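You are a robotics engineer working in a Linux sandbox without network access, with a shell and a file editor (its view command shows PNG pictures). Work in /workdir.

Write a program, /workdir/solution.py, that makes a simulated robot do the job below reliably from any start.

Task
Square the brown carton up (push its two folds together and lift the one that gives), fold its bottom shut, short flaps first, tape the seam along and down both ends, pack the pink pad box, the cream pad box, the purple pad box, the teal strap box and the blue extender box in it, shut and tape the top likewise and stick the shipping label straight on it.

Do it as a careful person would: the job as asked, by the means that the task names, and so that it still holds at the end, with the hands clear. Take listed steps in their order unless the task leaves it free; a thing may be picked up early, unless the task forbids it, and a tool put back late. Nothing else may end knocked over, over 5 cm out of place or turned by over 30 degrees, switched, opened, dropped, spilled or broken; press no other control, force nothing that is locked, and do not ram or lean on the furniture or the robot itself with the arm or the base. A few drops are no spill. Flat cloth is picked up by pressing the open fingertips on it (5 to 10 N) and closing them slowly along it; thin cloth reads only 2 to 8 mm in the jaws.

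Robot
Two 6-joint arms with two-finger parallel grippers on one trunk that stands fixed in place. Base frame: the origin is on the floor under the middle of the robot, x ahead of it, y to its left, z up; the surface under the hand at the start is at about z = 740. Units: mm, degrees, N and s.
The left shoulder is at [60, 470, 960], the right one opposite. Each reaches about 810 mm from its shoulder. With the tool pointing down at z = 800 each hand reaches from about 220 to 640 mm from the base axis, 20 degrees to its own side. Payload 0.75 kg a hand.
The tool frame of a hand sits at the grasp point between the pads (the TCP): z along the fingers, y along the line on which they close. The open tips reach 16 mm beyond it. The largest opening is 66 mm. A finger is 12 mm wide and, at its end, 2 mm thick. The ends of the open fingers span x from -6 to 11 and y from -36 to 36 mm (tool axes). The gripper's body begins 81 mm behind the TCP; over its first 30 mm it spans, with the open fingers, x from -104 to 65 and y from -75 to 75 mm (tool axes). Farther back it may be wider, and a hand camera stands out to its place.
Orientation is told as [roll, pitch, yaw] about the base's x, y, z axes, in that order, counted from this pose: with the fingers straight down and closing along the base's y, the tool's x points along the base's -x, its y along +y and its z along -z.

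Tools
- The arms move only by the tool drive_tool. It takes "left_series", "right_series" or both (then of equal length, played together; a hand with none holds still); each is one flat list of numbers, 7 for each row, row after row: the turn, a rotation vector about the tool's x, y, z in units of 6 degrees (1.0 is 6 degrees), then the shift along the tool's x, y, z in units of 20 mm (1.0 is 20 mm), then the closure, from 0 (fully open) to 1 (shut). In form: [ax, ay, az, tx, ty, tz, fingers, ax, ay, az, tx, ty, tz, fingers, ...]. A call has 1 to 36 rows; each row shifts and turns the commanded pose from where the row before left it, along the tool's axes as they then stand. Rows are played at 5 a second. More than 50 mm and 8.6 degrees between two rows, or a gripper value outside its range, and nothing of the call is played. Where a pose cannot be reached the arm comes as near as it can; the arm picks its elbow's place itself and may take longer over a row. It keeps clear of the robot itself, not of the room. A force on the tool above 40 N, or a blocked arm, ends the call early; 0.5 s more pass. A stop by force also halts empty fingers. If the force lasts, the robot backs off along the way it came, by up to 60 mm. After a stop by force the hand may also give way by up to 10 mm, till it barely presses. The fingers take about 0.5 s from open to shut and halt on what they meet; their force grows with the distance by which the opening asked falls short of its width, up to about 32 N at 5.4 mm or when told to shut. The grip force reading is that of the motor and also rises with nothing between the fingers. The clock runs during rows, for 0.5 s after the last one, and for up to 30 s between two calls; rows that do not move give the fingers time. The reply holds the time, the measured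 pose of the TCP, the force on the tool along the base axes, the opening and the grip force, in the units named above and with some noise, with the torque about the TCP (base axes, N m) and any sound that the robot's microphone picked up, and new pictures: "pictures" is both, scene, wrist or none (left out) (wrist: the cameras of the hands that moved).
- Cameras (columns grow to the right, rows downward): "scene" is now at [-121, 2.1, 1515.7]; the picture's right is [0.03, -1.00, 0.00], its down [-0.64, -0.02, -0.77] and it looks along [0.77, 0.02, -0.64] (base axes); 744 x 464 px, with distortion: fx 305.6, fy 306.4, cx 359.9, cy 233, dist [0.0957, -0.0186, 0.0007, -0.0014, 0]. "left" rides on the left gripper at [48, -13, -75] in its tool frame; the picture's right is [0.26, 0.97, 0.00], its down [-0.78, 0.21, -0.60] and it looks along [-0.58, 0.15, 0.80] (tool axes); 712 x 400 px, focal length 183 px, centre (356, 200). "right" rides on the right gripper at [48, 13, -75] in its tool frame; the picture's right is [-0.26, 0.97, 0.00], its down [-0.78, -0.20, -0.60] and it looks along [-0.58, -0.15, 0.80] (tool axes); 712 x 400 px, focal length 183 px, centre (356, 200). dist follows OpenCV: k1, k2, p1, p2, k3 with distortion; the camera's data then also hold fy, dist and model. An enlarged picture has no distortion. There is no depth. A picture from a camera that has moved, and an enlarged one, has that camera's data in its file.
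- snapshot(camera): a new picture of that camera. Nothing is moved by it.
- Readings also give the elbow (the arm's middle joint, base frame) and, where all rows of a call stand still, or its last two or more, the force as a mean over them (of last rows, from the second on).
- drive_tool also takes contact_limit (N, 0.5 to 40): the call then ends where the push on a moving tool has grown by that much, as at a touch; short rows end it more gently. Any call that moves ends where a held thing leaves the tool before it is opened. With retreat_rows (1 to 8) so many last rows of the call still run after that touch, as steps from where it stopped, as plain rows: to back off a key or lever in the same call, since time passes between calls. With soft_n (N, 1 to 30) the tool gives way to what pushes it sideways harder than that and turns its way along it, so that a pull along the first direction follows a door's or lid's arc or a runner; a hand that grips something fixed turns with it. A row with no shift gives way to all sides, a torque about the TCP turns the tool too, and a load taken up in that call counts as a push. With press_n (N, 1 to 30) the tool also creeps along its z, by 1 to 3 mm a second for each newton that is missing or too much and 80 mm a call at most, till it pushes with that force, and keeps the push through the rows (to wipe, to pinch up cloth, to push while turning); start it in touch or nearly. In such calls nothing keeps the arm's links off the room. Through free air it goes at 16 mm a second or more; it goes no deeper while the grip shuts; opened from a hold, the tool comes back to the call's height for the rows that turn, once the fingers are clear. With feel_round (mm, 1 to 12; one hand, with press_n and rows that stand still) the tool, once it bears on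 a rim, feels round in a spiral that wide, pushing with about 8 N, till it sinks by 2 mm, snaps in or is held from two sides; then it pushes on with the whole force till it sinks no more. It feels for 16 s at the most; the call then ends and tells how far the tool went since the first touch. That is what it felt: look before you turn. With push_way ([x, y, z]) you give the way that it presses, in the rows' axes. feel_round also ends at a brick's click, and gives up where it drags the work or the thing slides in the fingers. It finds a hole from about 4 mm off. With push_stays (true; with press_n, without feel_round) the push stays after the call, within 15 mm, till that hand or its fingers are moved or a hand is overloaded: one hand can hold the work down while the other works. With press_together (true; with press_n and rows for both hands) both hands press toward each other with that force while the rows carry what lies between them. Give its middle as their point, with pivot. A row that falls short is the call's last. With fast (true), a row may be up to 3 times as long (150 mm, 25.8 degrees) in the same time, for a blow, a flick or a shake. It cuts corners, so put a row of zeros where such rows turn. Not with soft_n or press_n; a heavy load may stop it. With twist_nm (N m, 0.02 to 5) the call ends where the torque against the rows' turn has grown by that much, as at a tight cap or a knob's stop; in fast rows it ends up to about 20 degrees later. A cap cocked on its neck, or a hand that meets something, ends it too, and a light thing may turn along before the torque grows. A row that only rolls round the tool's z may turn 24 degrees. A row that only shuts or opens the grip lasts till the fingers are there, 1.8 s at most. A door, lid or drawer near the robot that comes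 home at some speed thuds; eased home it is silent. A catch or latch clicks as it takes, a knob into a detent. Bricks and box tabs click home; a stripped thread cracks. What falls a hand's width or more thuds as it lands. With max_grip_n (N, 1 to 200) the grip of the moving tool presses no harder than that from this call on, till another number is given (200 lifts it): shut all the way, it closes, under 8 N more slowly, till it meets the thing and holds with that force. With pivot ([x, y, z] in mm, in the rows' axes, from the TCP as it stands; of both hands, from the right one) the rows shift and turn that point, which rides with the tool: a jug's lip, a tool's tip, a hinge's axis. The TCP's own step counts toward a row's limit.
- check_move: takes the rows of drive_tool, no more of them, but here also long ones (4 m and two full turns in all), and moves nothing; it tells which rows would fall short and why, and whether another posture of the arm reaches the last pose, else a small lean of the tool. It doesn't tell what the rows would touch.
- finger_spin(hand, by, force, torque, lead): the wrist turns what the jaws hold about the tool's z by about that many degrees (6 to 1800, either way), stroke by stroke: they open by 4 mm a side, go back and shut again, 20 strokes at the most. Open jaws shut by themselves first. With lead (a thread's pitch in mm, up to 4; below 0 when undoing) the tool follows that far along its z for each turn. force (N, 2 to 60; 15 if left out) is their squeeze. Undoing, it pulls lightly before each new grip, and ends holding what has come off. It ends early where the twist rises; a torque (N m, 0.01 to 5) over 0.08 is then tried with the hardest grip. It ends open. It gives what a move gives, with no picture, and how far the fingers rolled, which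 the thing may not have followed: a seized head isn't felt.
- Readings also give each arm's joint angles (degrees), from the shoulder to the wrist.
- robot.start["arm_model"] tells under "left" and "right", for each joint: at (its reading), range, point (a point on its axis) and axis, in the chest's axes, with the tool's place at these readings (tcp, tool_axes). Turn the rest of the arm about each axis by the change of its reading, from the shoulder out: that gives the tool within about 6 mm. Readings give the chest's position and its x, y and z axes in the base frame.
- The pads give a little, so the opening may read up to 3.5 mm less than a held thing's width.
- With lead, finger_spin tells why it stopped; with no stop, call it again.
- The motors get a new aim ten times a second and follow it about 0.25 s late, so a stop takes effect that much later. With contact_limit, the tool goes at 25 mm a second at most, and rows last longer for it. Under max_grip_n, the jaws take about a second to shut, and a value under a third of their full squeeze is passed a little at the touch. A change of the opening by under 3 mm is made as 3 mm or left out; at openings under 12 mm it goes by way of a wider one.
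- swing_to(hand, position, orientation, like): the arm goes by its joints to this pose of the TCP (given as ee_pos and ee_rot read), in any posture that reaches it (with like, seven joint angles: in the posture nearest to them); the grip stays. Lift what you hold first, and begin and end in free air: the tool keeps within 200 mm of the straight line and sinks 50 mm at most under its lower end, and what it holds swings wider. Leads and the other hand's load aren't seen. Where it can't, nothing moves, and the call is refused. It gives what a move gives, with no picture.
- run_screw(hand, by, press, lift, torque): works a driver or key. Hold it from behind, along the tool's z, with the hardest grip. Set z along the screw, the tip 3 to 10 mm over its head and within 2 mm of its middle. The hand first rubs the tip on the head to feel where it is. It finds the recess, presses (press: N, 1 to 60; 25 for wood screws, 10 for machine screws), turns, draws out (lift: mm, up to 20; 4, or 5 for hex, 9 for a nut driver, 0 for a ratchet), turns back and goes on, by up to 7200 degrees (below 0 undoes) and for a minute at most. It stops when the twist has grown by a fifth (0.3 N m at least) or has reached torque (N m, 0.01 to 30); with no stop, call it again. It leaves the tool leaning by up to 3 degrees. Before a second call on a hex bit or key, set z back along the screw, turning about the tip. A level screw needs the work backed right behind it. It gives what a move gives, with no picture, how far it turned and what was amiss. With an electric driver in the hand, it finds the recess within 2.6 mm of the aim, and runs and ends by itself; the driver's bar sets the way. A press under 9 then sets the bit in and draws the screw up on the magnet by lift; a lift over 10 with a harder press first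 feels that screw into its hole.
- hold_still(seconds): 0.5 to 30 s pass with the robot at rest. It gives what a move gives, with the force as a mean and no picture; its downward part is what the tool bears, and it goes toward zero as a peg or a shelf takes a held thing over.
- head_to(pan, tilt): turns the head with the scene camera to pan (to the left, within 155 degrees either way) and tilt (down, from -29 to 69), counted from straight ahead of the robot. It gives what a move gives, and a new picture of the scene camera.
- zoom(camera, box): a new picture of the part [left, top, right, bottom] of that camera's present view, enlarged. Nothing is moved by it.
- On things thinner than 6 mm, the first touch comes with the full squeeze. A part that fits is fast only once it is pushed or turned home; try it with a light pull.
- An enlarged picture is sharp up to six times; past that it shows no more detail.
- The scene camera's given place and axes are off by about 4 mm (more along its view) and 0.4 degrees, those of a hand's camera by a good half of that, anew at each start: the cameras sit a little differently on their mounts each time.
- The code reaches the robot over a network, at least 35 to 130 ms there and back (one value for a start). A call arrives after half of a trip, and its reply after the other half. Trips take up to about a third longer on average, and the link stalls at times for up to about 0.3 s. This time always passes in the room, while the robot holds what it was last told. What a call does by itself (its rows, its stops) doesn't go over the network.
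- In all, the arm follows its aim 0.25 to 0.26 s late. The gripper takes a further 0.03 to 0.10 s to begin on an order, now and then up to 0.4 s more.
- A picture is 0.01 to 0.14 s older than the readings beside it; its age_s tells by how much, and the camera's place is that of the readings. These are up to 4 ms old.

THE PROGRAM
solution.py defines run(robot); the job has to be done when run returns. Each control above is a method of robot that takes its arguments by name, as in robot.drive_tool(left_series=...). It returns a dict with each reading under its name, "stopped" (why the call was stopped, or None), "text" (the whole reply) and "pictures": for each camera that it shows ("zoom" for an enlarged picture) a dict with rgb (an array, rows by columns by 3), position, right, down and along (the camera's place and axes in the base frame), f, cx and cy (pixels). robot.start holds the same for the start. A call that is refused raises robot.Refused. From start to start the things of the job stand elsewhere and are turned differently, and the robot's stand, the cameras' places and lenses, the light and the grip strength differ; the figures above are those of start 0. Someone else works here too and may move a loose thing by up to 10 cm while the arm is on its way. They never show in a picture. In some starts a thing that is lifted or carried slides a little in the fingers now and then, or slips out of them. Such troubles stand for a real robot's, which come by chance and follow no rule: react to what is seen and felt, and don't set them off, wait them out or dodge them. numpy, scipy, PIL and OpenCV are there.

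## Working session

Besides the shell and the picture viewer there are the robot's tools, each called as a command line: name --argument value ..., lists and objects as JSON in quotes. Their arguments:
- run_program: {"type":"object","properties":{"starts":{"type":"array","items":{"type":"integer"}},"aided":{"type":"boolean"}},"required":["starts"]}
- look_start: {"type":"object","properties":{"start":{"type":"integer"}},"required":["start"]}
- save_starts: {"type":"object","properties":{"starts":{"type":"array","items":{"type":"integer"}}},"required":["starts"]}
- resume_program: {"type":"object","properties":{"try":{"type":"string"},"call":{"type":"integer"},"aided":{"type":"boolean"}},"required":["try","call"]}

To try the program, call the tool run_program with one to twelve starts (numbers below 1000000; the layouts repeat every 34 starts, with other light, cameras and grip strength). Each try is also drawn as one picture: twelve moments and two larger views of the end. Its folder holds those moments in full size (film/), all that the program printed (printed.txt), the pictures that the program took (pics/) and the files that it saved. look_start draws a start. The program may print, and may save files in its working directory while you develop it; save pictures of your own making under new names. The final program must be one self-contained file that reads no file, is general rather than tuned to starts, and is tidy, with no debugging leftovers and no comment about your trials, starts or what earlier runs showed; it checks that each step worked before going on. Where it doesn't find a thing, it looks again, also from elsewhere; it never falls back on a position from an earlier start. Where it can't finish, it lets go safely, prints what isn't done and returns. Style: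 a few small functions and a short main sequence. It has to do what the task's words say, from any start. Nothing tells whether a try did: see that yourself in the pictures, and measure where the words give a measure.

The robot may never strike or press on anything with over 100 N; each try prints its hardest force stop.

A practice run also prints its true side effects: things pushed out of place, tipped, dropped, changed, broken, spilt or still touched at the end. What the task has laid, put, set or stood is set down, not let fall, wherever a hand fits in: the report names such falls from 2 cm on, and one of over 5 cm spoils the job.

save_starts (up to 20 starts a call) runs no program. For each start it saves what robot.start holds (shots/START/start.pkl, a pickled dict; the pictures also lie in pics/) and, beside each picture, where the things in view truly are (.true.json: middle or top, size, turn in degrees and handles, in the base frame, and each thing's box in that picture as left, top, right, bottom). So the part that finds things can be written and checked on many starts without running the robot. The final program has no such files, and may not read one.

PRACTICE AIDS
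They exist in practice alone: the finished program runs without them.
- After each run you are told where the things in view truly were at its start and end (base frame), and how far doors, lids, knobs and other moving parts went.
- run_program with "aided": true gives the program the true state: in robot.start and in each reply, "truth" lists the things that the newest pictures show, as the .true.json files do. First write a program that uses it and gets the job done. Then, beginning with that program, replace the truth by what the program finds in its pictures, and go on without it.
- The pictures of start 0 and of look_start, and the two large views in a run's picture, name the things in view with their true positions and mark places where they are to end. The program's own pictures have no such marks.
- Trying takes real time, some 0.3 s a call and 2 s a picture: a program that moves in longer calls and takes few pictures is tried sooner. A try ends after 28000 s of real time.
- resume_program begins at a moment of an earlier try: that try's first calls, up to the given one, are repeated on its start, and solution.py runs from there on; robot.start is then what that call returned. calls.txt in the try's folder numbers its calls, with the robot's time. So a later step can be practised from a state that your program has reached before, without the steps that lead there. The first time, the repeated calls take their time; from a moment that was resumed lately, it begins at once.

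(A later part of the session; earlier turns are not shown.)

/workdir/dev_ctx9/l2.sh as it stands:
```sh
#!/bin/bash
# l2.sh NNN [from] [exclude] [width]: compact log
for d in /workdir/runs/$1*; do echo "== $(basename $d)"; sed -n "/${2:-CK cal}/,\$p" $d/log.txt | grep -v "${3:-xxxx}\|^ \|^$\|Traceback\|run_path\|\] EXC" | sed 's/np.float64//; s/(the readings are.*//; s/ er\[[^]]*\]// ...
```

```bash
cd /workdir && cp -r dev dev_ctx11; cat dev/l2.sh dev/rl.sh dev/off.py; ls runs | tail -12; ls runs/080_start8 | head -30
```

```text
#!/bin/bash
# l2.sh NNN [from] [exclude] [width]: compact log
for d in $([ -d /workdir/runs/$1 ] && echo /workdir/runs/$1 || ls -d /workdir/runs/$1*); do echo "== $(basename $d)"; sed -n "/${2:-CK cal}/,\$p" $d/log.txt | grep -v "${3:-xxxx}\|^ \|^$\|Traceback\|run_path\|\] EXC" | sed 's/np.float64//; s/(the readings are.*//; s/ er\[[^]]*\]//g; s/\.0\b//g; s/  */ /g; s/\[ /[/g' | awk '/ press [0-9]/{sub(/.*press/,""); printf "%s", $0; f=1; next} {if(f)print ""; f=0; print}' | cut -c1-${4:-230}; done
#!/bin/bash
# rl.sh RUN FROM [grep]: compact tape-roll log
/workdir/dev/l2.sh $1 "$2" "locate\|press\|best\|where\|exc" 120 | awk '/heard:/{gsub(/.*heard: /,""); gsub(/\x27\]/,""); h=h" "$0; next} /roll /{print $0 h; h=""; next} {print}' | sed 's/ true / T/; s/ mine / M/; s/, / /g; s/\. / /g; s/\.\]/]/g; s/ roll / /'
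"""offline helpers: exec(open('/workdir/dev/off.py').read())"""
import os,pickle,json,glob
for p in ('core','vision','plan'): exec(open(f'/workdir/dev/{p}.py').read())
np.set_printoptions(precision=1,suppress=True,linewidth=200)
note=print
class Fake:
    def __init__(s,n): s.start=pickle.load(open(f'/workdir/shots/{n}/start.pkl','rb'))
def startview(n,cam='scene'):
    r=Fake(n); g=Rig(r); return g,View(g,cam,r.start['pictures'][cam])
LAY=json.load(open('/workdir/dev/layouts.json')); LAY=[LAY[str(i)] for i in range(34)]
exec(open('/workdir/dev/clear.py').read())
class FakeRig:
    def __init__(s,n): s.edge=json.load(open('/workdir/dev/lay2.json'))[n]['edge']; s.places={k:np.array(v,float) for k,v in json.load(open('/workdir/dev/lay2.json'))[n]['places'].items()}

def state(g): return ''
def loadview(run,pic,ck='cal',ckrun=None):
    d=pickle.load(open(f'/workdir/runs/{ckrun or run}/ck_{ck}.pkl','rb'))[0]
    g=Rig(Fake(0)); g.scene_errors=d['scene_errors']; g.white=d['white']; g.places=d['places']; g.edge=d['edge']
    j=json.load(open(f'/workdir/runs/{run}/pics/{pic}.json')); j['rgb']=cv2.imread(f'/workdir/runs/{run}/pics/{pic}.png')[:,:,::-1].copy()
    return g,j
def draw(view,solids,name='/workdir/view/a.png'):
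    im=np.ascontiguousarray(view.rgb[:,:,::-1]); im=cv2.resize(im,None,fx=2,fy=2); b,n=outline(view,solids)
    for p in view.project(b@np.vstack(solids)): cv2.circle(im,tuple(int(c) for c in np.round((p+.5)*2-.5)),1,(0,255,0),-1)
    cv2.imwrite(name,im)
def drawfit(view,name,place,out,solids=None):
    t=Target(view,SHAPES[name][0]); S=placed(solids or SHAPES[name][1],*place); im=np.ascontiguousarray(view.rgb[:,:,::-1])
    im[t.layers[...,1]>.5]=im[t.layers[...,1]>.5]//2+(60,0,60)
    b,n=outline(view,S)
    for p in view.project(b@np.vstack(S)): cv2.circle(im,tuple(int(c) for c in np.round(p)),2,(0,0,255),-1)
    b,n,seen,k=find_edges(t,S,4); m=((view.project(b@np.vstack(S))-seen)*n).sum(1)
    for p,e in zip(view.project(b@np.vstack(S)),m): cv2.circle(im,tuple(int(c) for c in np.round(p)),2,(0,255,0) if abs(e)<2.5 else (0,255,255),-1)
    cv2.imwrite(out,im)
076_start21
077_start15
078_start15
079_start3
080_start15
080_start16
080_start21
080_start23
080_start24
080_start27
080_start3
080_start8
calls.txt
ck_calibrate.pkl
ck_calibrate.txt
ck_held_bottom.pkl
ck_held_bottom.txt
ck_square_up.pkl
ck_square_up.txt
ck_survey.pkl
ck_survey.txt
ck_turn_bottom_up.pkl
ck_turn_bottom_up.txt
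film
film.png
kp.txt
log.txt
pics
printed.txt
solution.py
```

```bash
cd /workdir && dev/l2.sh 080_start8 "CK square_up" "press \|skew\|where" 170 | head -60; cat runs/080_start8/printed.txt | head; ls runs/080_start8/pics | tail -30 | tr '\n' ' '
```

```text
== 080_start8
[122] CK square_up t=150.8 C(old) None None tilt None
[122] best 6 [380. -220. -75.]
[123] locate lying carton scene [432.2 -57.3 -81.4] score 0.83 match 0.85
[123] locate carton with its bottom open scene [369.6 -62.3 -82.9] score 0.63 match 0.50
[124] locate lying carton scene [432.7 -57.1 -81.3] score 0.83 match 0.79
[137] locate lying carton scene [432.6 -57.1 -81.3] score 0.82 match 0.80
[145] down C(old) None None tilt None L p[407.8 -73.9 875.4] e[7.5 6. -1.5] F[-12. 23. 8.] w43.9 R p[485.2 -340.4 879.3] e[4.9 -14.3 2.4] F[-12. -10. 7.] w43.9
[159] locate carton with its bottom open scene [391.2 -219.9 -72.9] score 0.84 match 0.85
[159] CK turn_bottom_up t=204.4 C(old) None None tilt None
[160] locate carton with its bottom open scene [391.1 -219.9 -73. ] score 0.87 match 0.89
[160] locate carton with its bottom loose scene [392.8 -219.5 -73.5] score 0.53 match 0.41
[160] locate carton with its bottom shut scene [392.8 -219.5 -73.5] score 0.55 match 0.53
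[161] locate carton with its bottom open scene [391.2 -219.8 -73. ] score 0.87 match 0.89
[170] locate carton with its bottom open scene [390.8 -220. -73.1] score 0.82 match 0.93
[172] short C(old) None None tilt None
[177] rolled C(old) None None tilt None
[182] behind C(old) None None tilt None
[183] far C(old) None None tilt None
[188] locate carton with its bottom ajar scene [385.6 -220.9 -78. ] score 0.74 match 0.62
[192] round C(old) None None tilt None
[203] held C(old) None None tilt None L p[364.1 -147. 943.4] e[-0.6 1.6 -2.1] F[-1. -1. 18.] w66 R p[221.2 -399.6 1100.6] e[1.2 0.4 0.6] F[8. 4. 7.] w0
[203] CK held_bottom t=285.1 C(old) None None tilt None
[204] locate carton with its bottom shut scene [385.7 -220.4 -77.6] score 0.69 match 0.46
[205] locate tape gun scene [547.7 -362.6 17.8] score 0.16 match 0.23
[206] locate tape gun scene [547.6 -362.4 17.9] score 0.24 match 0.24
[210] locate tape gun right [549.7 -362.2 16.9] score 0.61 match 0.48
[213] locate tape gun right [548.8 -362.5 17.1] score 0.80 match 1.00
[217] locate tape gun scene [548.1 -363.9 17.3] score 0.19 match 0.22
[218] locate tape gun scene [548.4 -364. 17.3] score 0.28 match 0.24
[218] FAILED tape_seam the tape gun was not found C(old) None None tilt None
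[226] locate carton with its bottom shut scene [385.5 -220.4 -77.6] score 0.70 match 0.46
[227] locate tape gun scene [548.1 -363.4 17.5] score 0.16 match 0.23
[228] locate tape gun scene [548.3 -363.8 17.4] score 0.24 match 0.24
[232] locate tape gun right [550.6 -362.3 16.8] score 0.61 match 0.48
[235] locate tape gun right [548.7 -362.4 17.4] score 0.81 match 1.00
[239] locate tape gun scene [548.1 -363.7 17.4] score 0.19 match 0.22
[240] locate tape gun scene [548.4 -364. 17.3] score 0.28 match 0.24
[240] FAILED tape_seam the tape gun was not found C(old) None None tilt None
[248] locate carton with its bottom shut scene [385.3 -220.4 -77.6] score 0.69 match 0.44
[249] locate tape gun scene [548.1 -363.5 17.5] score 0.16 match 0.23
[250] locate tape gun scene [548.3 -363.8 17.4] score 0.24 match 0.24
[254] locate tape gun right [549.8 -362.7 16.7] score 0.62 match 0.48
[257] locate tape gun right [549.4 -363.2 16.8] score 0.83 match 1.00
[261] locate tape gun scene [548.3 -364.4 17.2] score 0.19 match 0.22
[262] locate tape gun scene [548.6 -364.4 17.2] score 0.28 match 0.24
[262] FAILED tape_seam the tape gun was not found C(old) None None tilt None
[269] FAILED close tape_seam did not work C(old) None None tilt None
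[285] locate carton with its bottom open scene [384.2 -216.5 -75.9] score 0.68 match 0.50
[285] locate carton with its bottom loose scene [382.6 -215.7 -76.8] score 0.77 match 0.81
[285] locate carton with its bottom shut scene [383.7 -216.5 -76. ] score 0.74 match 0.69
[286] locate carton with its bottom loose scene [382.3 -216. -76.4] score 0.78 match 0.77
[292] held C(old) None None tilt None L p[356.2 -145.4 943.5] e[-3.2 -1.1 -2. ] F[2. -4. 16.] w66 R p[220.2 -400.4 1099.7] e[0.2 -0.4 -0.3] F[6. 2. 3.] w66
[292] CK held_bottom t=387.5 C(old) None None tilt None
[293] locate carton with its bottom shut scene [383.9 -215.8 -76. ] score 0.70 match 0.62
[294] locate tape gun scene [548.7 -364.8 17.1] score 0.20 match 0.30
[295] locate tape gun scene [548.8 -364.8 17. ] score 0.30 match 0.31
[300] locate tape gun right [549.3 -362.9 16.8] score 0.65 match 0.57
[304] locate tape gun scene [548.6 -364.7 17. ] score 0.24 match 0.29
[305] locate tape gun scene [548.7 -364.8 17. ] score 0.29 match 0.31
square_up: the carton does not stay square
tape_seam: the tape gun was not found
tape_seam: the tape gun was not found
tape_seam: the tape gun was not found
close: tape_seam did not work
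tape_seam: the tape gun was not found
tape_seam: the tape gun was not found
tape_seam: the tape gun was not found
close: tape_seam did not work
tape_seam: the tape gun was not found
594_zoom.json 594_zoom.png 597_right.json 597_right.png 603_zoom.json 603_zoom.png 604_zoom.json 604_zoom.png 605_scene.json 605_scene.png 612_zoom.json 612_zoom.png 613_zoom.json 613_zoom.png 614_zoom.json 614_zoom.png 615_zoom.json 615_zoom.png 617_right.json 617_right.png 623_zoom.json 623_zoom.png 624_zoom.json 624_zoom.png 625_scene.json 625_scene.png 632_scene.json 632_scene.png 644_scene.json 644_scene.png 
```

```bash
cd /workdir && dev/l2.sh 080_start24 "CK square_up" "press \|skew\|where" 170 | head -40; cat runs/080_start24/printed.txt | head
```

```text
== 080_start24
[107] CK square_up t=139 C(old) None None tilt None
[107] best 1 [400. -180. -65.]
[108] locate lying carton scene [425.5 -46. -87.9] score 0.87 match 0.85
[108] locate carton with its bottom open scene [383.3 -53.2 -92.9] score 0.73 match 0.36
[109] locate lying carton scene [425.8 -46. -87.9] score 0.87 match 0.87
[122] locate lying carton scene [425.7 -45.9 -87.9] score 0.87 match 0.87
[129] down C(old) None None tilt None L p[393.4 -38.4 876.7] e[-1.5 -0.3 -0.2] F[-15. 21. 9.] w43.7 R p[538.5 -278.9 876.2] e[20.3 -8.7 -0.7] F[-15. -9. 12.] w43.7
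[147] locate carton with its bottom open scene [417.9 -175.3 -67. ] score 0.87 match 0.86
[147] CK turn_bottom_up t=196.5 C(old) None None tilt None
[148] locate carton with its bottom open scene [417.9 -175.1 -67.1] score 0.87 match 0.85
[148] locate carton with its bottom loose scene [418.2 -174.7 -67.4] score 0.52 match 0.41
[148] locate carton with its bottom shut scene [418.2 -174.6 -67.4] score 0.51 match 0.52
[149] locate carton with its bottom open scene [417.9 -175.1 -67.1] score 0.87 match 0.86
[158] locate carton with its bottom open scene [417.8 -175.5 -67. ] score 0.82 match 0.84
[160] short C(old) None None tilt None
[166] rolled C(old) None None tilt None
[171] behind C(old) None None tilt None
[172] far C(old) None None tilt None
[177] locate carton with its bottom ajar scene [408.7 -181.8 -69.2] score 0.78 match 0.55
[181] round C(old) None None tilt None
[192] held C(old) None None tilt None L p[377.3 -112.7 944.1] e[0.4 0.9 -1.4] F[-1. 4. 20.] w65.5 R p[221.5 -399.9 1101.2] e[1.5 0.1 1.2] F[8. 5. 7.] w0
[192] CK held_bottom t=279.5 C(old) None None tilt None
[193] locate carton with its bottom shut scene [403.3 -182.6 -69.9] score 0.72 match 0.44
[194] locate tape gun scene [451. -377.5 6.1] score 0.62 match 0.76
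[200] locate tape gun scene [451.1 -377.5 6.1] score 0.58 match 0.72
[206] lifted w 21.8 F 14 miss 0
[207] grip [-2. 0.2 -1.2 0.8 -4.1 -0.4] 0.70
[213] grip [-0.3 -0.1 -0. -0.2 0.1 0.1] 0.66
[214] locate carton with its bottom shut scene [403.6 -182.9 -70.3] score 0.80 match 0.53
[214] follow [403.6 -182.9 -70.3] 
[215] roll [152. -32. 10.] w 21.8 F 4 miss [0.4 -0.1 3.1]
[219] ! drive_tool ['heard: rip']
[219] roll [108. -32. 10.] w 22.2 F 18 miss [-7.7 0.4 -0.9]
[220] roll [108. -19. 10.] w 22.6 F 15 miss [-6.3 0.2 3.2]
[221] ! drive_tool ['heard: rip']
[221] roll [108. -6. 10.] w 22.6 F 16 miss [-7.7 -0.2 1.6]
[222] roll [128. 6. 10.] w 21.8 F 12 miss [-1.5 -0.1 1.1]
[223] roll [120. 22. 12.] w 21.8 F 18 miss [-0.8 0.3 0.7]
[224] locate carton with its bottom shut scene [404.1 -182.8 -70.3] score 0.75 match 0.49
close: a move was cut short: stopped in row 2 (left hand): the force on the tool passed its limit at 40 N (the readings are from after the stop); the commanded pose is now the measured one
tape_seam: the tape gun was not found
tape_seam: the tape gun was not found
tape_seam: the tape gun was not found
close: tape_seam did not work
tape_seam: the tape gun was not found
tape_seam: the tape gun was not found
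tape_seam: the tape gun was not found
close: tape_seam did not work
tape_seam: the tape gun was not found
```

```bash
cd /workdir && dev/l2.sh 080_start24 "\[224\]" "press \|skew\|where" 170 | head -60
```

```text
== 080_start24
[224] locate carton with its bottom shut scene [404.1 -182.8 -70.3] score 0.75 match 0.49
[224] follow [404.1 -182.8 -70.3] 
[225] roll [105. 18. 12.] w 21.8 F 17 miss [0.2 0.4 -0.6]
[226] ! drive_tool ['heard: rip']
[226] roll [103. 9. 12.] w 21.8 F 9 miss [0.4 -0.8 -7.7]
[227] roll [101. 3. 12.] w 21.8 F 16 miss [-1. -0.7 -13.2]
[228] roll [98. -2. 12.] w 21.8 F 13 miss [-1.6 -0.1 -18.2]
[229] ! drive_tool ['heard: rip']
[229] roll [75. -2. 12.] w 22.2 F 10 miss [-3.3 -0.6 -17.3]
[230] ! drive_tool ['heard: rip']
[230] roll [50. -2. 12.] w 21.8 F 11 miss [-4.8 1.2 -17.1]
[232] ! drive_tool ['heard: rip']
[240] bears C(old) None None tilt None L p[443.7 -66. 944.3] e[0.9 0.5 2.3] F[3. -3. 24.] w18.3
[241] locate carton with its bottom shut scene [405.2 -182.7 -70.7] score 0.82 match 0.49
[241] follow [405.2 -182.7 -70.7] 
[242] ! drive_tool ['heard: rip']
[242] roll [20. -2. 12.] w 21.8 F 12 miss [-4.4 0.2 -17.3]
[243] ! drive_tool ['heard: rip']
[243] roll [-7. -2. 12.] w 21.8 F 12 miss [-4.8 -1. -17.4]
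[244] ! drive_tool ['heard: rip']
[244] roll [-34. -2. 12.] w 21.8 F 13 miss [-3.7 -0.8 -17.7]
[245] ! drive_tool ['heard: rip']
[245] roll [-61. -2. 12.] w 21.8 F 13 miss [-4.2 0.1 -17.9]
[246] ! drive_tool ['heard: rip']
[246] roll [-88. -2. 12.] w 21.8 F 15 miss [-3.7 -0.7 -17.6]
[247] ! drive_tool ['heard: rip']
[247] roll [-115. -2. 12.] w 21.8 F 15 miss [-5.2 0.6 -17.8]
[248] roll [-136. -2. 25.] w 21.8 F 25 miss [2.3 2.9 -0.4]
[249] roll [-154. -4. 46.] w 21.8 F 14 miss [-3.7 2.8 22.3]
[253] roll [-112. -4. 46.] w 21.8 F 13 miss [14.6 -4.1 -24.4]
[254] roll [-112. -18. 46.] w 21.8 F 11 miss [14.4 -4.2 -38. ]
[255] roll [-112. -32. 46.] w 21.8 F 10 miss [14.4 -4. -51.5]
[256] roll [-124. -38. 36.] w 21.8 F 12 miss [23.3 -6.6 -21.2]
[257] roll [-124. -38. 26.] w 21.8 F 16 miss [39.2 -14.4 -12. ]
[258] roll [-164. -30. 36.] w 21.8 F 2 miss [6.2 24.1 -23.3]
[259] roll [-164. 70. 30.] w 21.8 F 10 miss [14.8 -9.7 -9.2]
[260] ! drive_tool ['heard: snap', 'stopped in row 25 (right hand): the arm was blocked; the commanded pose is now the measured one']
[260] roll [168. 110. 20.] w 21.8 F 13 miss [0. 0. 0.]
[263] ! drive_tool ['stopped in row 2 (left hand): the force on the tool passed its limit at 40 N 
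[263] FAILED close a move was cut short: stopped in row 2 (left hand): the force on the tool passed its limit at 40 N 
[272] ! drive_tool ['stopped in row 10 (right hand): the arm was blocked; the commanded pose is now the measured one']
[273] ! drive_tool ['right hand out of reach, approached as far as the arm can: row 1 (row 1: joint 3, 5 at its end (1 is at the shoulder); short by 24 mm and 3 degrees)'
[274] ! drive_tool ['right hand out of reach, approached as far as the arm can: row 1 (row 1: joint 3, 5 at its end (1 is at the shoulder); short by 24 mm and 3 degrees)'
[296] locate carton with its bottom open scene [413.2 -179.3 -71. ] score 0.66 match 0.45
[296] locate carton with its bottom loose scene [408.6 -180.1 -70.9] score 0.83 match 0.66
[296] locate carton with its bottom shut scene [410.1 -180.4 -69.5] score 0.88 match 0.71
[297] locate carton with its bottom shut scene [409.9 -180.1 -69.4] score 0.89 match 0.65
[303] held C(old) None None tilt None L p[376. -112.2 944.2] e[-2.4 -0.5 -1.4] F[4. -6. 17.] w65.9 R p[466.9 -178.5 1290. ] e[246.9 221.5 190. ] F[0. 1. 3.] w41.7
[303] CK held_bottom t=455.4 C(old) None None tilt None
[304] locate carton with its bottom shut scene [407.4 -182.1 -70.1] score 0.74 match 0.50
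[305] locate tape gun scene [482.9 -358.4 -39.9] score 0.01 match 0.00
[312] locate tape gun scene [606.2 -486.5 48.7] score 0.41 match 0.29
[326] locate tape gun right [610.1 -371.1 0.1] score 0.04 match 0.00
[335] REFUSED swing_to it found no way there; nothing moved
[335] REFUSED swing_to it found no way there; nothing moved
[343] locate tape gun right [406.6 -231.2 40.1] score 0.13 match 0.00
[343] FAILED tape_seam the tape gun was not found C(old) None None tilt None
[345] ! drive_tool ['stopped in row 3 (right hand): the arm was blocked; the commanded pose is now the measured one']
[360] locate carton with its bottom shut scene [407.3 -182.5 -69.7] score 0.75 match 0.51
```

```bash
cd /workdir && for s in 3 21 15 27; do grep -n "FAILED\|warm" runs/080_start$s/log.txt | cut -c1-110 | sed 's/C(old).*//' | head -24; echo; done
```

```text
136:[281]   warm scene ['1.06' '1.24' '0.48']
137:[284]   warm left ['1.05' '1.12' '0.49']
138:[290]   warm right ['1.18' '1.21' '0.55']
315:[745] FAILED tape_seam a move was cut short: stopped in row 2 (right hand): the force on the tool passed i
325:[766] FAILED tape_seam the tape gun was not found 
332:[783] FAILED tape_seam the tape gun was not found 
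334:[789] FAILED close tape_seam did not work 
347:[821] FAILED tape_seam the tape gun was not found 
354:[838] FAILED tape_seam the tape gun was not found 
361:[855] FAILED tape_seam the tape gun was not found 
363:[861] FAILED close tape_seam did not work 
376:[894] FAILED tape_seam the tape gun was not found 
383:[911] FAILED tape_seam the tape gun was not found 
390:[928] FAILED tape_seam the tape gun was not found 
392:[934] FAILED close tape_seam did not work 
405:[967] FAILED tape_seam the tape gun was not found 
412:[984] FAILED tape_seam the tape gun was not found 
419:[1001] FAILED tape_seam the tape gun was not found 
421:[1007] FAILED close tape_seam did not work 
434:[1040] FAILED tape_seam the tape gun was not found 
441:[1057] FAILED tape_seam the tape gun was not found 
448:[1074] FAILED tape_seam the tape gun was not found 
450:[1080] FAILED close tape_seam did not work 

122:[278]   warm scene ['0.46' '0.48' '0.48']
123:[281]   warm left ['0.5' '0.52' '0.52']
124:[287]   warm right ['1.16' '1.27' '0.56']
125:[290] FAILED close the tape does not stick all along 
193:[408]   warm scene ['1.11' '1.25' '0.47']
194:[411]   warm left ['1.04' '1.08' '0.52']
195:[417]   warm right ['1.16' '1.22' '0.56']
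226:[500] FAILED pack a finger has landed on the pink box 
395:[897]   warm scene ['0.45' '0.49' '0.46']
396:[901]   warm left ['0.49' '0.51' '0.5']
397:[908]   warm right ['0.54' '0.58' '0.56']
398:[911] FAILED close the tape does not stick all along 
479:[1022]   warm scene ['0.46' '0.48' '0.47']
480:[1026]   warm left ['0.48' '0.52' '0.5']
481:[1033]   warm right ['0.54' '0.57' '0.56']
482:[1036] FAILED close the tape does not stick all along 
563:[1148]   warm scene ['0.45' '0.48' '0.46']
564:[1152]   warm left ['0.48' '0.51' '0.5']
565:[1159]   warm right ['0.55' '0.58' '0.57']
566:[1162] FAILED close the tape does not stick all along 
647:[1273]   warm scene ['0.45' '0.48' '0.46']
648:[1277]   warm left ['0.49' '0.52' '0.5']
649:[1284]   warm right ['0.55' '1.23' '0.57']
650:[1287] FAILED close the tape does not stick all along 

141:[295]   warm scene ['1.13' '1.27' '0.47']
142:[298]   warm left ['0.99' '1.03' '0.52']
143:[305]   warm right ['1.13' '1.18' '0.53']
186:[408] FAILED pack a finger has landed on the cream box 
202:[455] FAILED pack the cream box is not in the hand 
249:[591] FAILED pack a move was cut short: stopped in row 5 (left hand): the held thing left the tool; the co
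360:[844]   warm scene ['1.05' '1.26' '0.47']
361:[848]   warm left ['0.5' '0.53' '0.52']
362:[855]   warm right ['1.12' '1.18' '0.57']
363:[858] FAILED close the tape does not stick all along 
442:[968]   warm scene ['1.05' '1.26' '0.47']
443:[972]   warm left ['0.5' '0.52' '0.51']
444:[979]   warm right ['1.11' '1.14' '0.57']
445:[982] FAILED close the tape does not stick all along 
524:[1091]   warm scene ['1.06' '1.25' '0.47']
525:[1095]   warm left ['0.5' '0.53' '0.51']
526:[1102]   warm right ['1.11' '1.15' '0.57']
527:[1105] FAILED close the tape does not stick all along 
606:[1214]   warm scene ['1.06' '1.26' '0.47']
607:[1218]   warm left ['0.5' '0.53' '0.51']
608:[1225]   warm right ['1.11' '1.13' '0.57']
609:[1228] FAILED close the tape does not stick all along 
685:[1327] FAILED close a move was cut short: stopped in row 4 (right hand): the held thing left the tool; the

46:[93] FAILED square_up the carton has not opened 
167:[343]   warm scene ['1.05' '1.22' '0.46']
168:[346]   warm left ['0.93' '1.0' '0.49']
169:[352]   warm right ['0.51' '0.56' '0.51']
170:[355] FAILED close the tape does not stick all along 
231:[468]   warm scene ['1.05' '1.22' '0.45']
232:[471]   warm left ['0.93' '1.0' '0.5']
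233:[477]   warm right ['0.49' '0.56' '0.53']
234:[480] FAILED close the tape does not stick all along 
296:[599]   warm scene ['1.03' '1.22' '0.45']
297:[602]   warm left ['0.94' '1.01' '0.5']
298:[608]   warm right ['0.51' '0.53' '0.54']
299:[611] FAILED close the tape does not stick all along 
363:[728]   warm scene ['1.04' '1.24' '0.46']
364:[731]   warm left ['0.96' '1.06' '0.52']
365:[737]   warm right ['0.51' '0.54' '0.53']
366:[740] FAILED close the tape does not stick all along 
430:[858]   warm scene ['1.03' '1.24' '0.46']
431:[861]   warm left ['0.94' '0.99' '0.51']
432:[867]   warm right ['0.49' '0.58' '0.53']
433:[870] FAILED close the tape does not stick all along 
```

```bash
cd /workdir && sed -n '246,262p' runs/080_start24/calls.txt | cut -c1-200; grep -n "^\[24[89]\]\|^\[25[0-9]\]\|^\[260\]" runs/080_start24/log.txt | cut -c1-330; ls runs/080_start24/pics | grep "^2[3-9]" | tr '\n' ' '; python3 dev/kpl.py 080_start24 "h=='right'" 2>&1 | head -3; cat dev/kpl.py
```

```text
246 351.9 s drive_tool
247 353.7 s drive_tool
248 357.0 s drive_tool
249 361.1 s drive_tool
250 362.1 s drive_tool
251 363.1 s drive_tool
252 364.2 s drive_tool
253 367.6 s drive_tool
254 369.2 s drive_tool
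255 370.9 s drive_tool
256 372.9 s drive_tool
257 375.7 s drive_tool
258 377.4 s drive_tool
259 379.6 s drive_tool
260 385.8 s drive_tool
261 386.8 s drive_tool
262 387.8 s drive_tool
122:[248]   roll [-136.   -2.   25.] w 21.8 F 25 miss [ 2.3  2.9 -0.4]
123:[249]   roll [-154.   -4.   46.] w 21.8 F 14 miss [-3.7  2.8 22.3]
124:[253]   roll [-112.   -4.   46.] w 21.8 F 13 miss [ 14.6  -4.1 -24.4]
125:[254]   roll [-112.  -18.   46.] w 21.8 F 11 miss [ 14.4  -4.2 -38. ]
126:[255]   roll [-112.  -32.   46.] w 21.8 F 10 miss [ 14.4  -4.  -51.5]
127:[256]   roll [-124.  -38.   36.] w 21.8 F 12 miss [ 23.3  -6.6 -21.2]
128:[257]   roll [-124.  -38.   26.] w 21.8 F 16 miss [ 39.2 -14.4 -12. ]
129:[258]   roll [-164.  -30.   36.] w 21.8 F 2 miss [  6.2  24.1 -23.3]
130:[259]   roll [-164.   70.   30.] w 21.8 F 10 miss [14.8 -9.7 -9.2]
131:[260]   ! drive_tool ['heard: snap', 'stopped in row 25 (right hand): the arm was blocked; the commanded pose is now the measured one']
132:[260]   roll [168. 110.  20.] w 21.8 F 13 miss [0. 0. 0.]
233_zoom.json 233_zoom.png 240_zoom.json 240_zoom.png 247_zoom.json 247_zoom.png 248_zoom.json 248_zoom.png 259_zoom.json 259_zoom.png 277_zoom.json 277_zoom.png Traceback (most recent call last):
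  File "/workdir/dev/kpl.py", line 7, in <module>
    if eval(sys.argv[2]): print(i,w[0][0],p,'q',v[6:12].round(),'dq',v[:6]-v[6:12],'F',v[12:15].round(),round(norm(v[12:15])))
import sys,numpy as np
exec(open('/workdir/dev/core.py').read())
np.set_printoptions(precision=1,suppress=True,linewidth=200)
L=open(f'/workdir/runs/{sys.argv[1]}/kp.txt').read().split('\n')[:-1]
for i,l in enumerate(L):
    w=l.split(); v=np.array(w[2:],float); p,R=forward(w[0],v[6:12])
    if eval(sys.argv[2]): print(i,w[0][0],p,'q',v[6:12].round(),'dq',v[:6]-v[6:12],'F',v[12:15].round(),round(norm(v[12:15])))
```

```bash
cd /workdir && python3 dev/kpl.py 080_start24 "w[0]=='right' and i<330" | grep -n "" | awk -F: '{print $2}' | tail -100 | awk '$1>=195 && $1<=240' | cut -c1-150
```

```text
205 r [ 445.6 -276.3 1125.5] q [ 35. -14. 107. 152. -41.  24.] dq [ 0.2 -0.4 -1.3 -0.8 -0.1 -0.1] F [ -9.  -9. -12.] 17
206 r [ 446.1 -274.2 1123.4] q [ 35. -14. 108. 150. -40.  26.] dq [ 0.  -0.1  0.2 -0.2  0.3 -0.2] F [2. 1. 8.] 9
207 r [ 445.8 -273.7 1122.9] q [ 36. -14. 108. 150. -40.  26.] dq [ 0.2  0.3  0.4  0.1 -0.1  0.2] F [ 6.  4. 15.] 16
208 r [ 444.4 -271.7 1122.6] q [ 36. -14. 108. 148. -41.  27.] dq [ 0.1  0.6  0.5  0.9 -0.2  0.2] F [ 4. -1. 12.] 13
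209 r [ 437.5 -251.4 1121.1] q [ 40. -12. 106. 146. -44.  30.] dq [ 0.3  0.5 -0.3  0.7 -0.3  1.1] F [-5. -8.  1.] 10
210 r [ 427.9 -230.1 1120.2] q [ 45. -11. 105. 143. -47.  35.] dq [ 0.5  1.  -1.   0.9 -0.9  1.1] F [ -4. -10.   1.] 11
221 r [ 419.7 -201.3 1119.5] q [ 50.  -7. 101. 140. -51.  40.] dq [ 0.4  0.7 -0.7  0.7 -0.3  1. ] F [ -5. -10.   1.] 12
222 r [ 412.4 -175.9 1119.1] q [ 53.  -5.  98. 139. -54.  43.] dq [ 0.4  0.5 -0.3  0.7 -0.   1. ] F [ -5. -11.   1.] 12
223 r [ 403.8 -149.4 1119. ] q [ 57.  -2.  94. 137. -56.  46.] dq [ 0.3  0.4 -0.3  0.7 -0.2  0.9] F [ -4. -12.  -0.] 13
224 r [ 395.2 -124.5 1118.7] q [ 60.   2.  90. 136. -59.  48.] dq [ 0.3  0.4 -0.3  0.8 -0.   1.1] F [ -4. -13.   1.] 13
225 r [ 387.8  -98.1 1118.1] q [ 63.   6.  86. 136. -62.  50.] dq [ 0.3  0.3 -0.4  0.9 -0.3  0.8] F [ -5. -14.   1.] 15
226 r [ 379.1  -74.2 1118. ] q [ 66.   9.  81. 135. -65.  51.] dq [ 0.3  0.6 -0.9  1.2 -0.3  0.5] F [ -4. -15.  -1.] 15
227 r [ 355.    -9.4 1093.2] q [ 73.  25.  62. 131. -79.  44.] dq [-0.  -0.7 -1.2 -0.8 -0.5 -0.8] F [ -5. -21. -13.] 25
228 r [ 335.1   61.3 1038.4] q [ 80.  60.  15. 118. -99.  18.] dq [ 0.2 -1.5  0.3 -1.3  0.1 -0.6] F [ -3. -13.  -5.] 14
229 r [ 338.8   68.  1051.9] q [ 80.  61.  12. 116. -97.  19.] dq [ 0.1 -5.   3.1 -1.2  0.9  0.8] F [  0.   3. -11.] 11
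230 r [ 336.9   65.  1055.7] q [ 80.  58.  15. 117. -97.  21.] dq [ 0.  -3.1 -0.2 -0.6 -0.3 -1.5] F [ 3. 12. -6.] 13
231 r [ 335.3   64.1 1052. ] q [ 80.  59.  14. 118. -98.  19.] dq [-0.1 -3.9  0.9 -0.8  0.3 -0.4] F [  0.   6. -10.] 11
232 r [ 349.6   44.4 1086.1] q [ 78.  52.  21. 119. -97.  23.] dq [ -0.5 -13.9  23.4  -0.8   7.7   9.2] F [ -2. -10.  -8.] 13
233 r [ 349.7   44.2 1085.7] q [ 78.  52.  21. 119. -97.  23.] dq [ -0.1 -16.5  31.7  -0.7  11.7  13.3] F [-2. -7. -8.] 11
234 r [ 349.6   44.1 1085.2] q [ 78.  52.  21. 119. -97.  23.] dq [  0.3 -17.3  37.4  -0.9  15.1  15.9] F [-1. -7. -7.] 10
235 r [ 353.4   37.5 1066.1] q [ 76.  52.  22. 126. -99.  25.] dq [ -0.3 -27.   47.2  -2.5  25.1  20.4] F [-2. -8. -9.] 12
236 r [ 364.6   26.8 1069.2] q [ 73.  50.  21. 131. -99.  27.] dq [ -0.6 -36.8  63.5  -9.1  38.8  27.5] F [ -2.  -6. -15.] 16
237 r [ 317.3   49.4 1076. ] q [  80.   52.   21.  123. -101.   28.] dq [ -0.3 -25.   51.5 -12.   32.9  25. ] F [ 1.  2. -1.] 2
238 r [ 351.8   53.1 1170.5] q [ 77.  43.  21. 126. -87.  22.] dq [ -0.6 -22.8  37.8  -5.9  20.   16.1] F [-1.  3. -9.] 10
```

```bash
cd /workdir && dev/rl.sh 080_start27 "CK turn_bottom_up" | head -42 | cut -c1-110; grep "best\|ajar\|bottom open" runs/080_start27/log.txt | sed -n '1,12p' | cut -c1-110
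```

```text
== 080_start27
[202] CK turn_bottom_up t=263.7 C(old) None None tilt None
[215] short C(old) None None tilt None
[221] rolled C(old) None None tilt None
[226] behind C(old) None None tilt None
[227] far C(old) None None tilt None
[236] round C(old) None None tilt None
[247] held C(old) None None tilt None L p[368.8 -147.2 942.8] e[0.5 1.1 -2.7] F[-1 1 18] w66 R p[221 -400 1100
[247] CK held_bottom t=346.3 C(old) None None tilt None
[261] lifted w 21.8 F 13 miss 0
[262] grip [0.3 0.2 -0.5 0.2 -5.7 0.3] 0.75
[265] REFUSED swing_to it found no way there; nothing moved
[271] grip [2.9 -0.1 0 -0 0 0.2] 0.72
[272] follow [382.9 -220.1 -75.6] 
[273] [152 -32 10] w 21.8 F 4 miss [0.6 0.8 2.2]
[277] [108 -32 10] w 22.8 F 19 miss [-4.9 -0.8 -1.3]
[278] [108 -19 10] w 23 F 15 miss [-3 -0.7 1 ]
[279] [108 -6 10] w 23 F 15 miss [-2.9 -0.1 0.9]
[280] [128 6 10] w 22.2 F 11 miss [1.3 0.5 -0.2]
[281] [120 22 12] w 22.1 F 18 miss [0.4 -0.8 -1.5]
[282] follow [383 -219.9 -75.6] 
[283] [105 18 12] w 22.1 F 16 miss [1.7 0.6 -2.1]
[284] [103 9 12] w 22.1 F 12 miss [2.4 -1 -9.1] rip
[285] [101 3 12] w 22.1 F 18 miss [1.1 -0.9 -14.7]
[286] [98 -2 12] w 22 F 13 miss [-1.2 -0.3 -19.4]
[287] [75 -2 12] w 22.1 F 12 miss [-2.6 0.5 -18.9] rip
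[288] [50 -2 12] w 22.1 F 11 miss [-3 -0.7 -18.9] rip
[298] bears C(old) None None tilt None L p[432.7 -107.4 943.6] e[0.6 0.2 1.6] F[-17 17 20] w17.9
[299] follow [383.2 -220.4 -75.8] 
[300] [20 -2 12] w 22.1 F 12 miss [-3.7 0.3 -18.9] rip rip
[301] [-7 -2 12] w 22.1 F 12 miss [-4.6 -0.4 -19.1] rip
[302] [-34 -2 12] w 22.1 F 13 miss [-4.6 -0.6 -19.1] rip
[303] [-61 -2 12] w 22.2 F 13 miss [-4 -0.7 -18.6] rip
[304] [-88 -2 12] w 22.2 F 13 miss [-3.8 -0.6 -18.8] rip
[305] [-115 -2 12] w 22.2 F 14 miss [-4.3 -1 -18.8] rip
[306] [-136 -2 25] w 23 F 20 miss [-2.3 1.2 -12 ]
[307] [-154 -4 46] w 22 F 31 miss [2 1.9 2.2]
[310] [-112 -4 46] w 23.4 F 36 miss [12.3 6.1 -1.1] rip
[311] [-112 -18 46] w 23.5 F 13 miss [10.8 2.4 -7.6] rip
[312] [-112 -32 46] w 23.4 F 22 miss [9.4 -0.5 -11.8] snap
[313] [-164 -30 36] w 22.1 F 30 miss [0.1 -6.1 -7.4]
[314] [-164 70 30] w 21.8 F 13 miss [2.2 -2 -7.9]
[47]   best 7 [ 457.1 -207.5  -93.4]
[109]   best 7 [ 460.5 -206.4  -87.4]
[165]   best 6 [ 380. -220.  -75.]
[166]   locate carton with its bottom open scene [ 415.  -188.2  -85. ] score 0.75 match 0.39
[202]   locate carton with its bottom open scene [ 396.3 -220.9  -72.2] score 0.78 match 0.93
[203]   locate carton with its bottom open scene [ 396.3 -220.9  -72.2] score 0.78 match 0.94
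[204]   locate carton with its bottom open scene [ 396.3 -220.9  -72.3] score 0.78 match 0.94
[213]   locate carton with its bottom open scene [ 396.3 -220.9  -72.3] score 0.73 match 0.94
[232]   locate carton with its bottom ajar scene [ 391.6 -219.9  -76.1] score 0.73 match 0.57
[367]   locate carton with its bottom open scene [ 392.7 -225.7  -75. ] score 0.68 match 0.54
[492]   locate carton with its bottom open scene [ 392.9 -225.9  -75. ] score 0.67 match 0.48
[623]   locate carton with its bottom open scene [ 392.2 -230.2  -74.2] score 0.67 match 0.48
```

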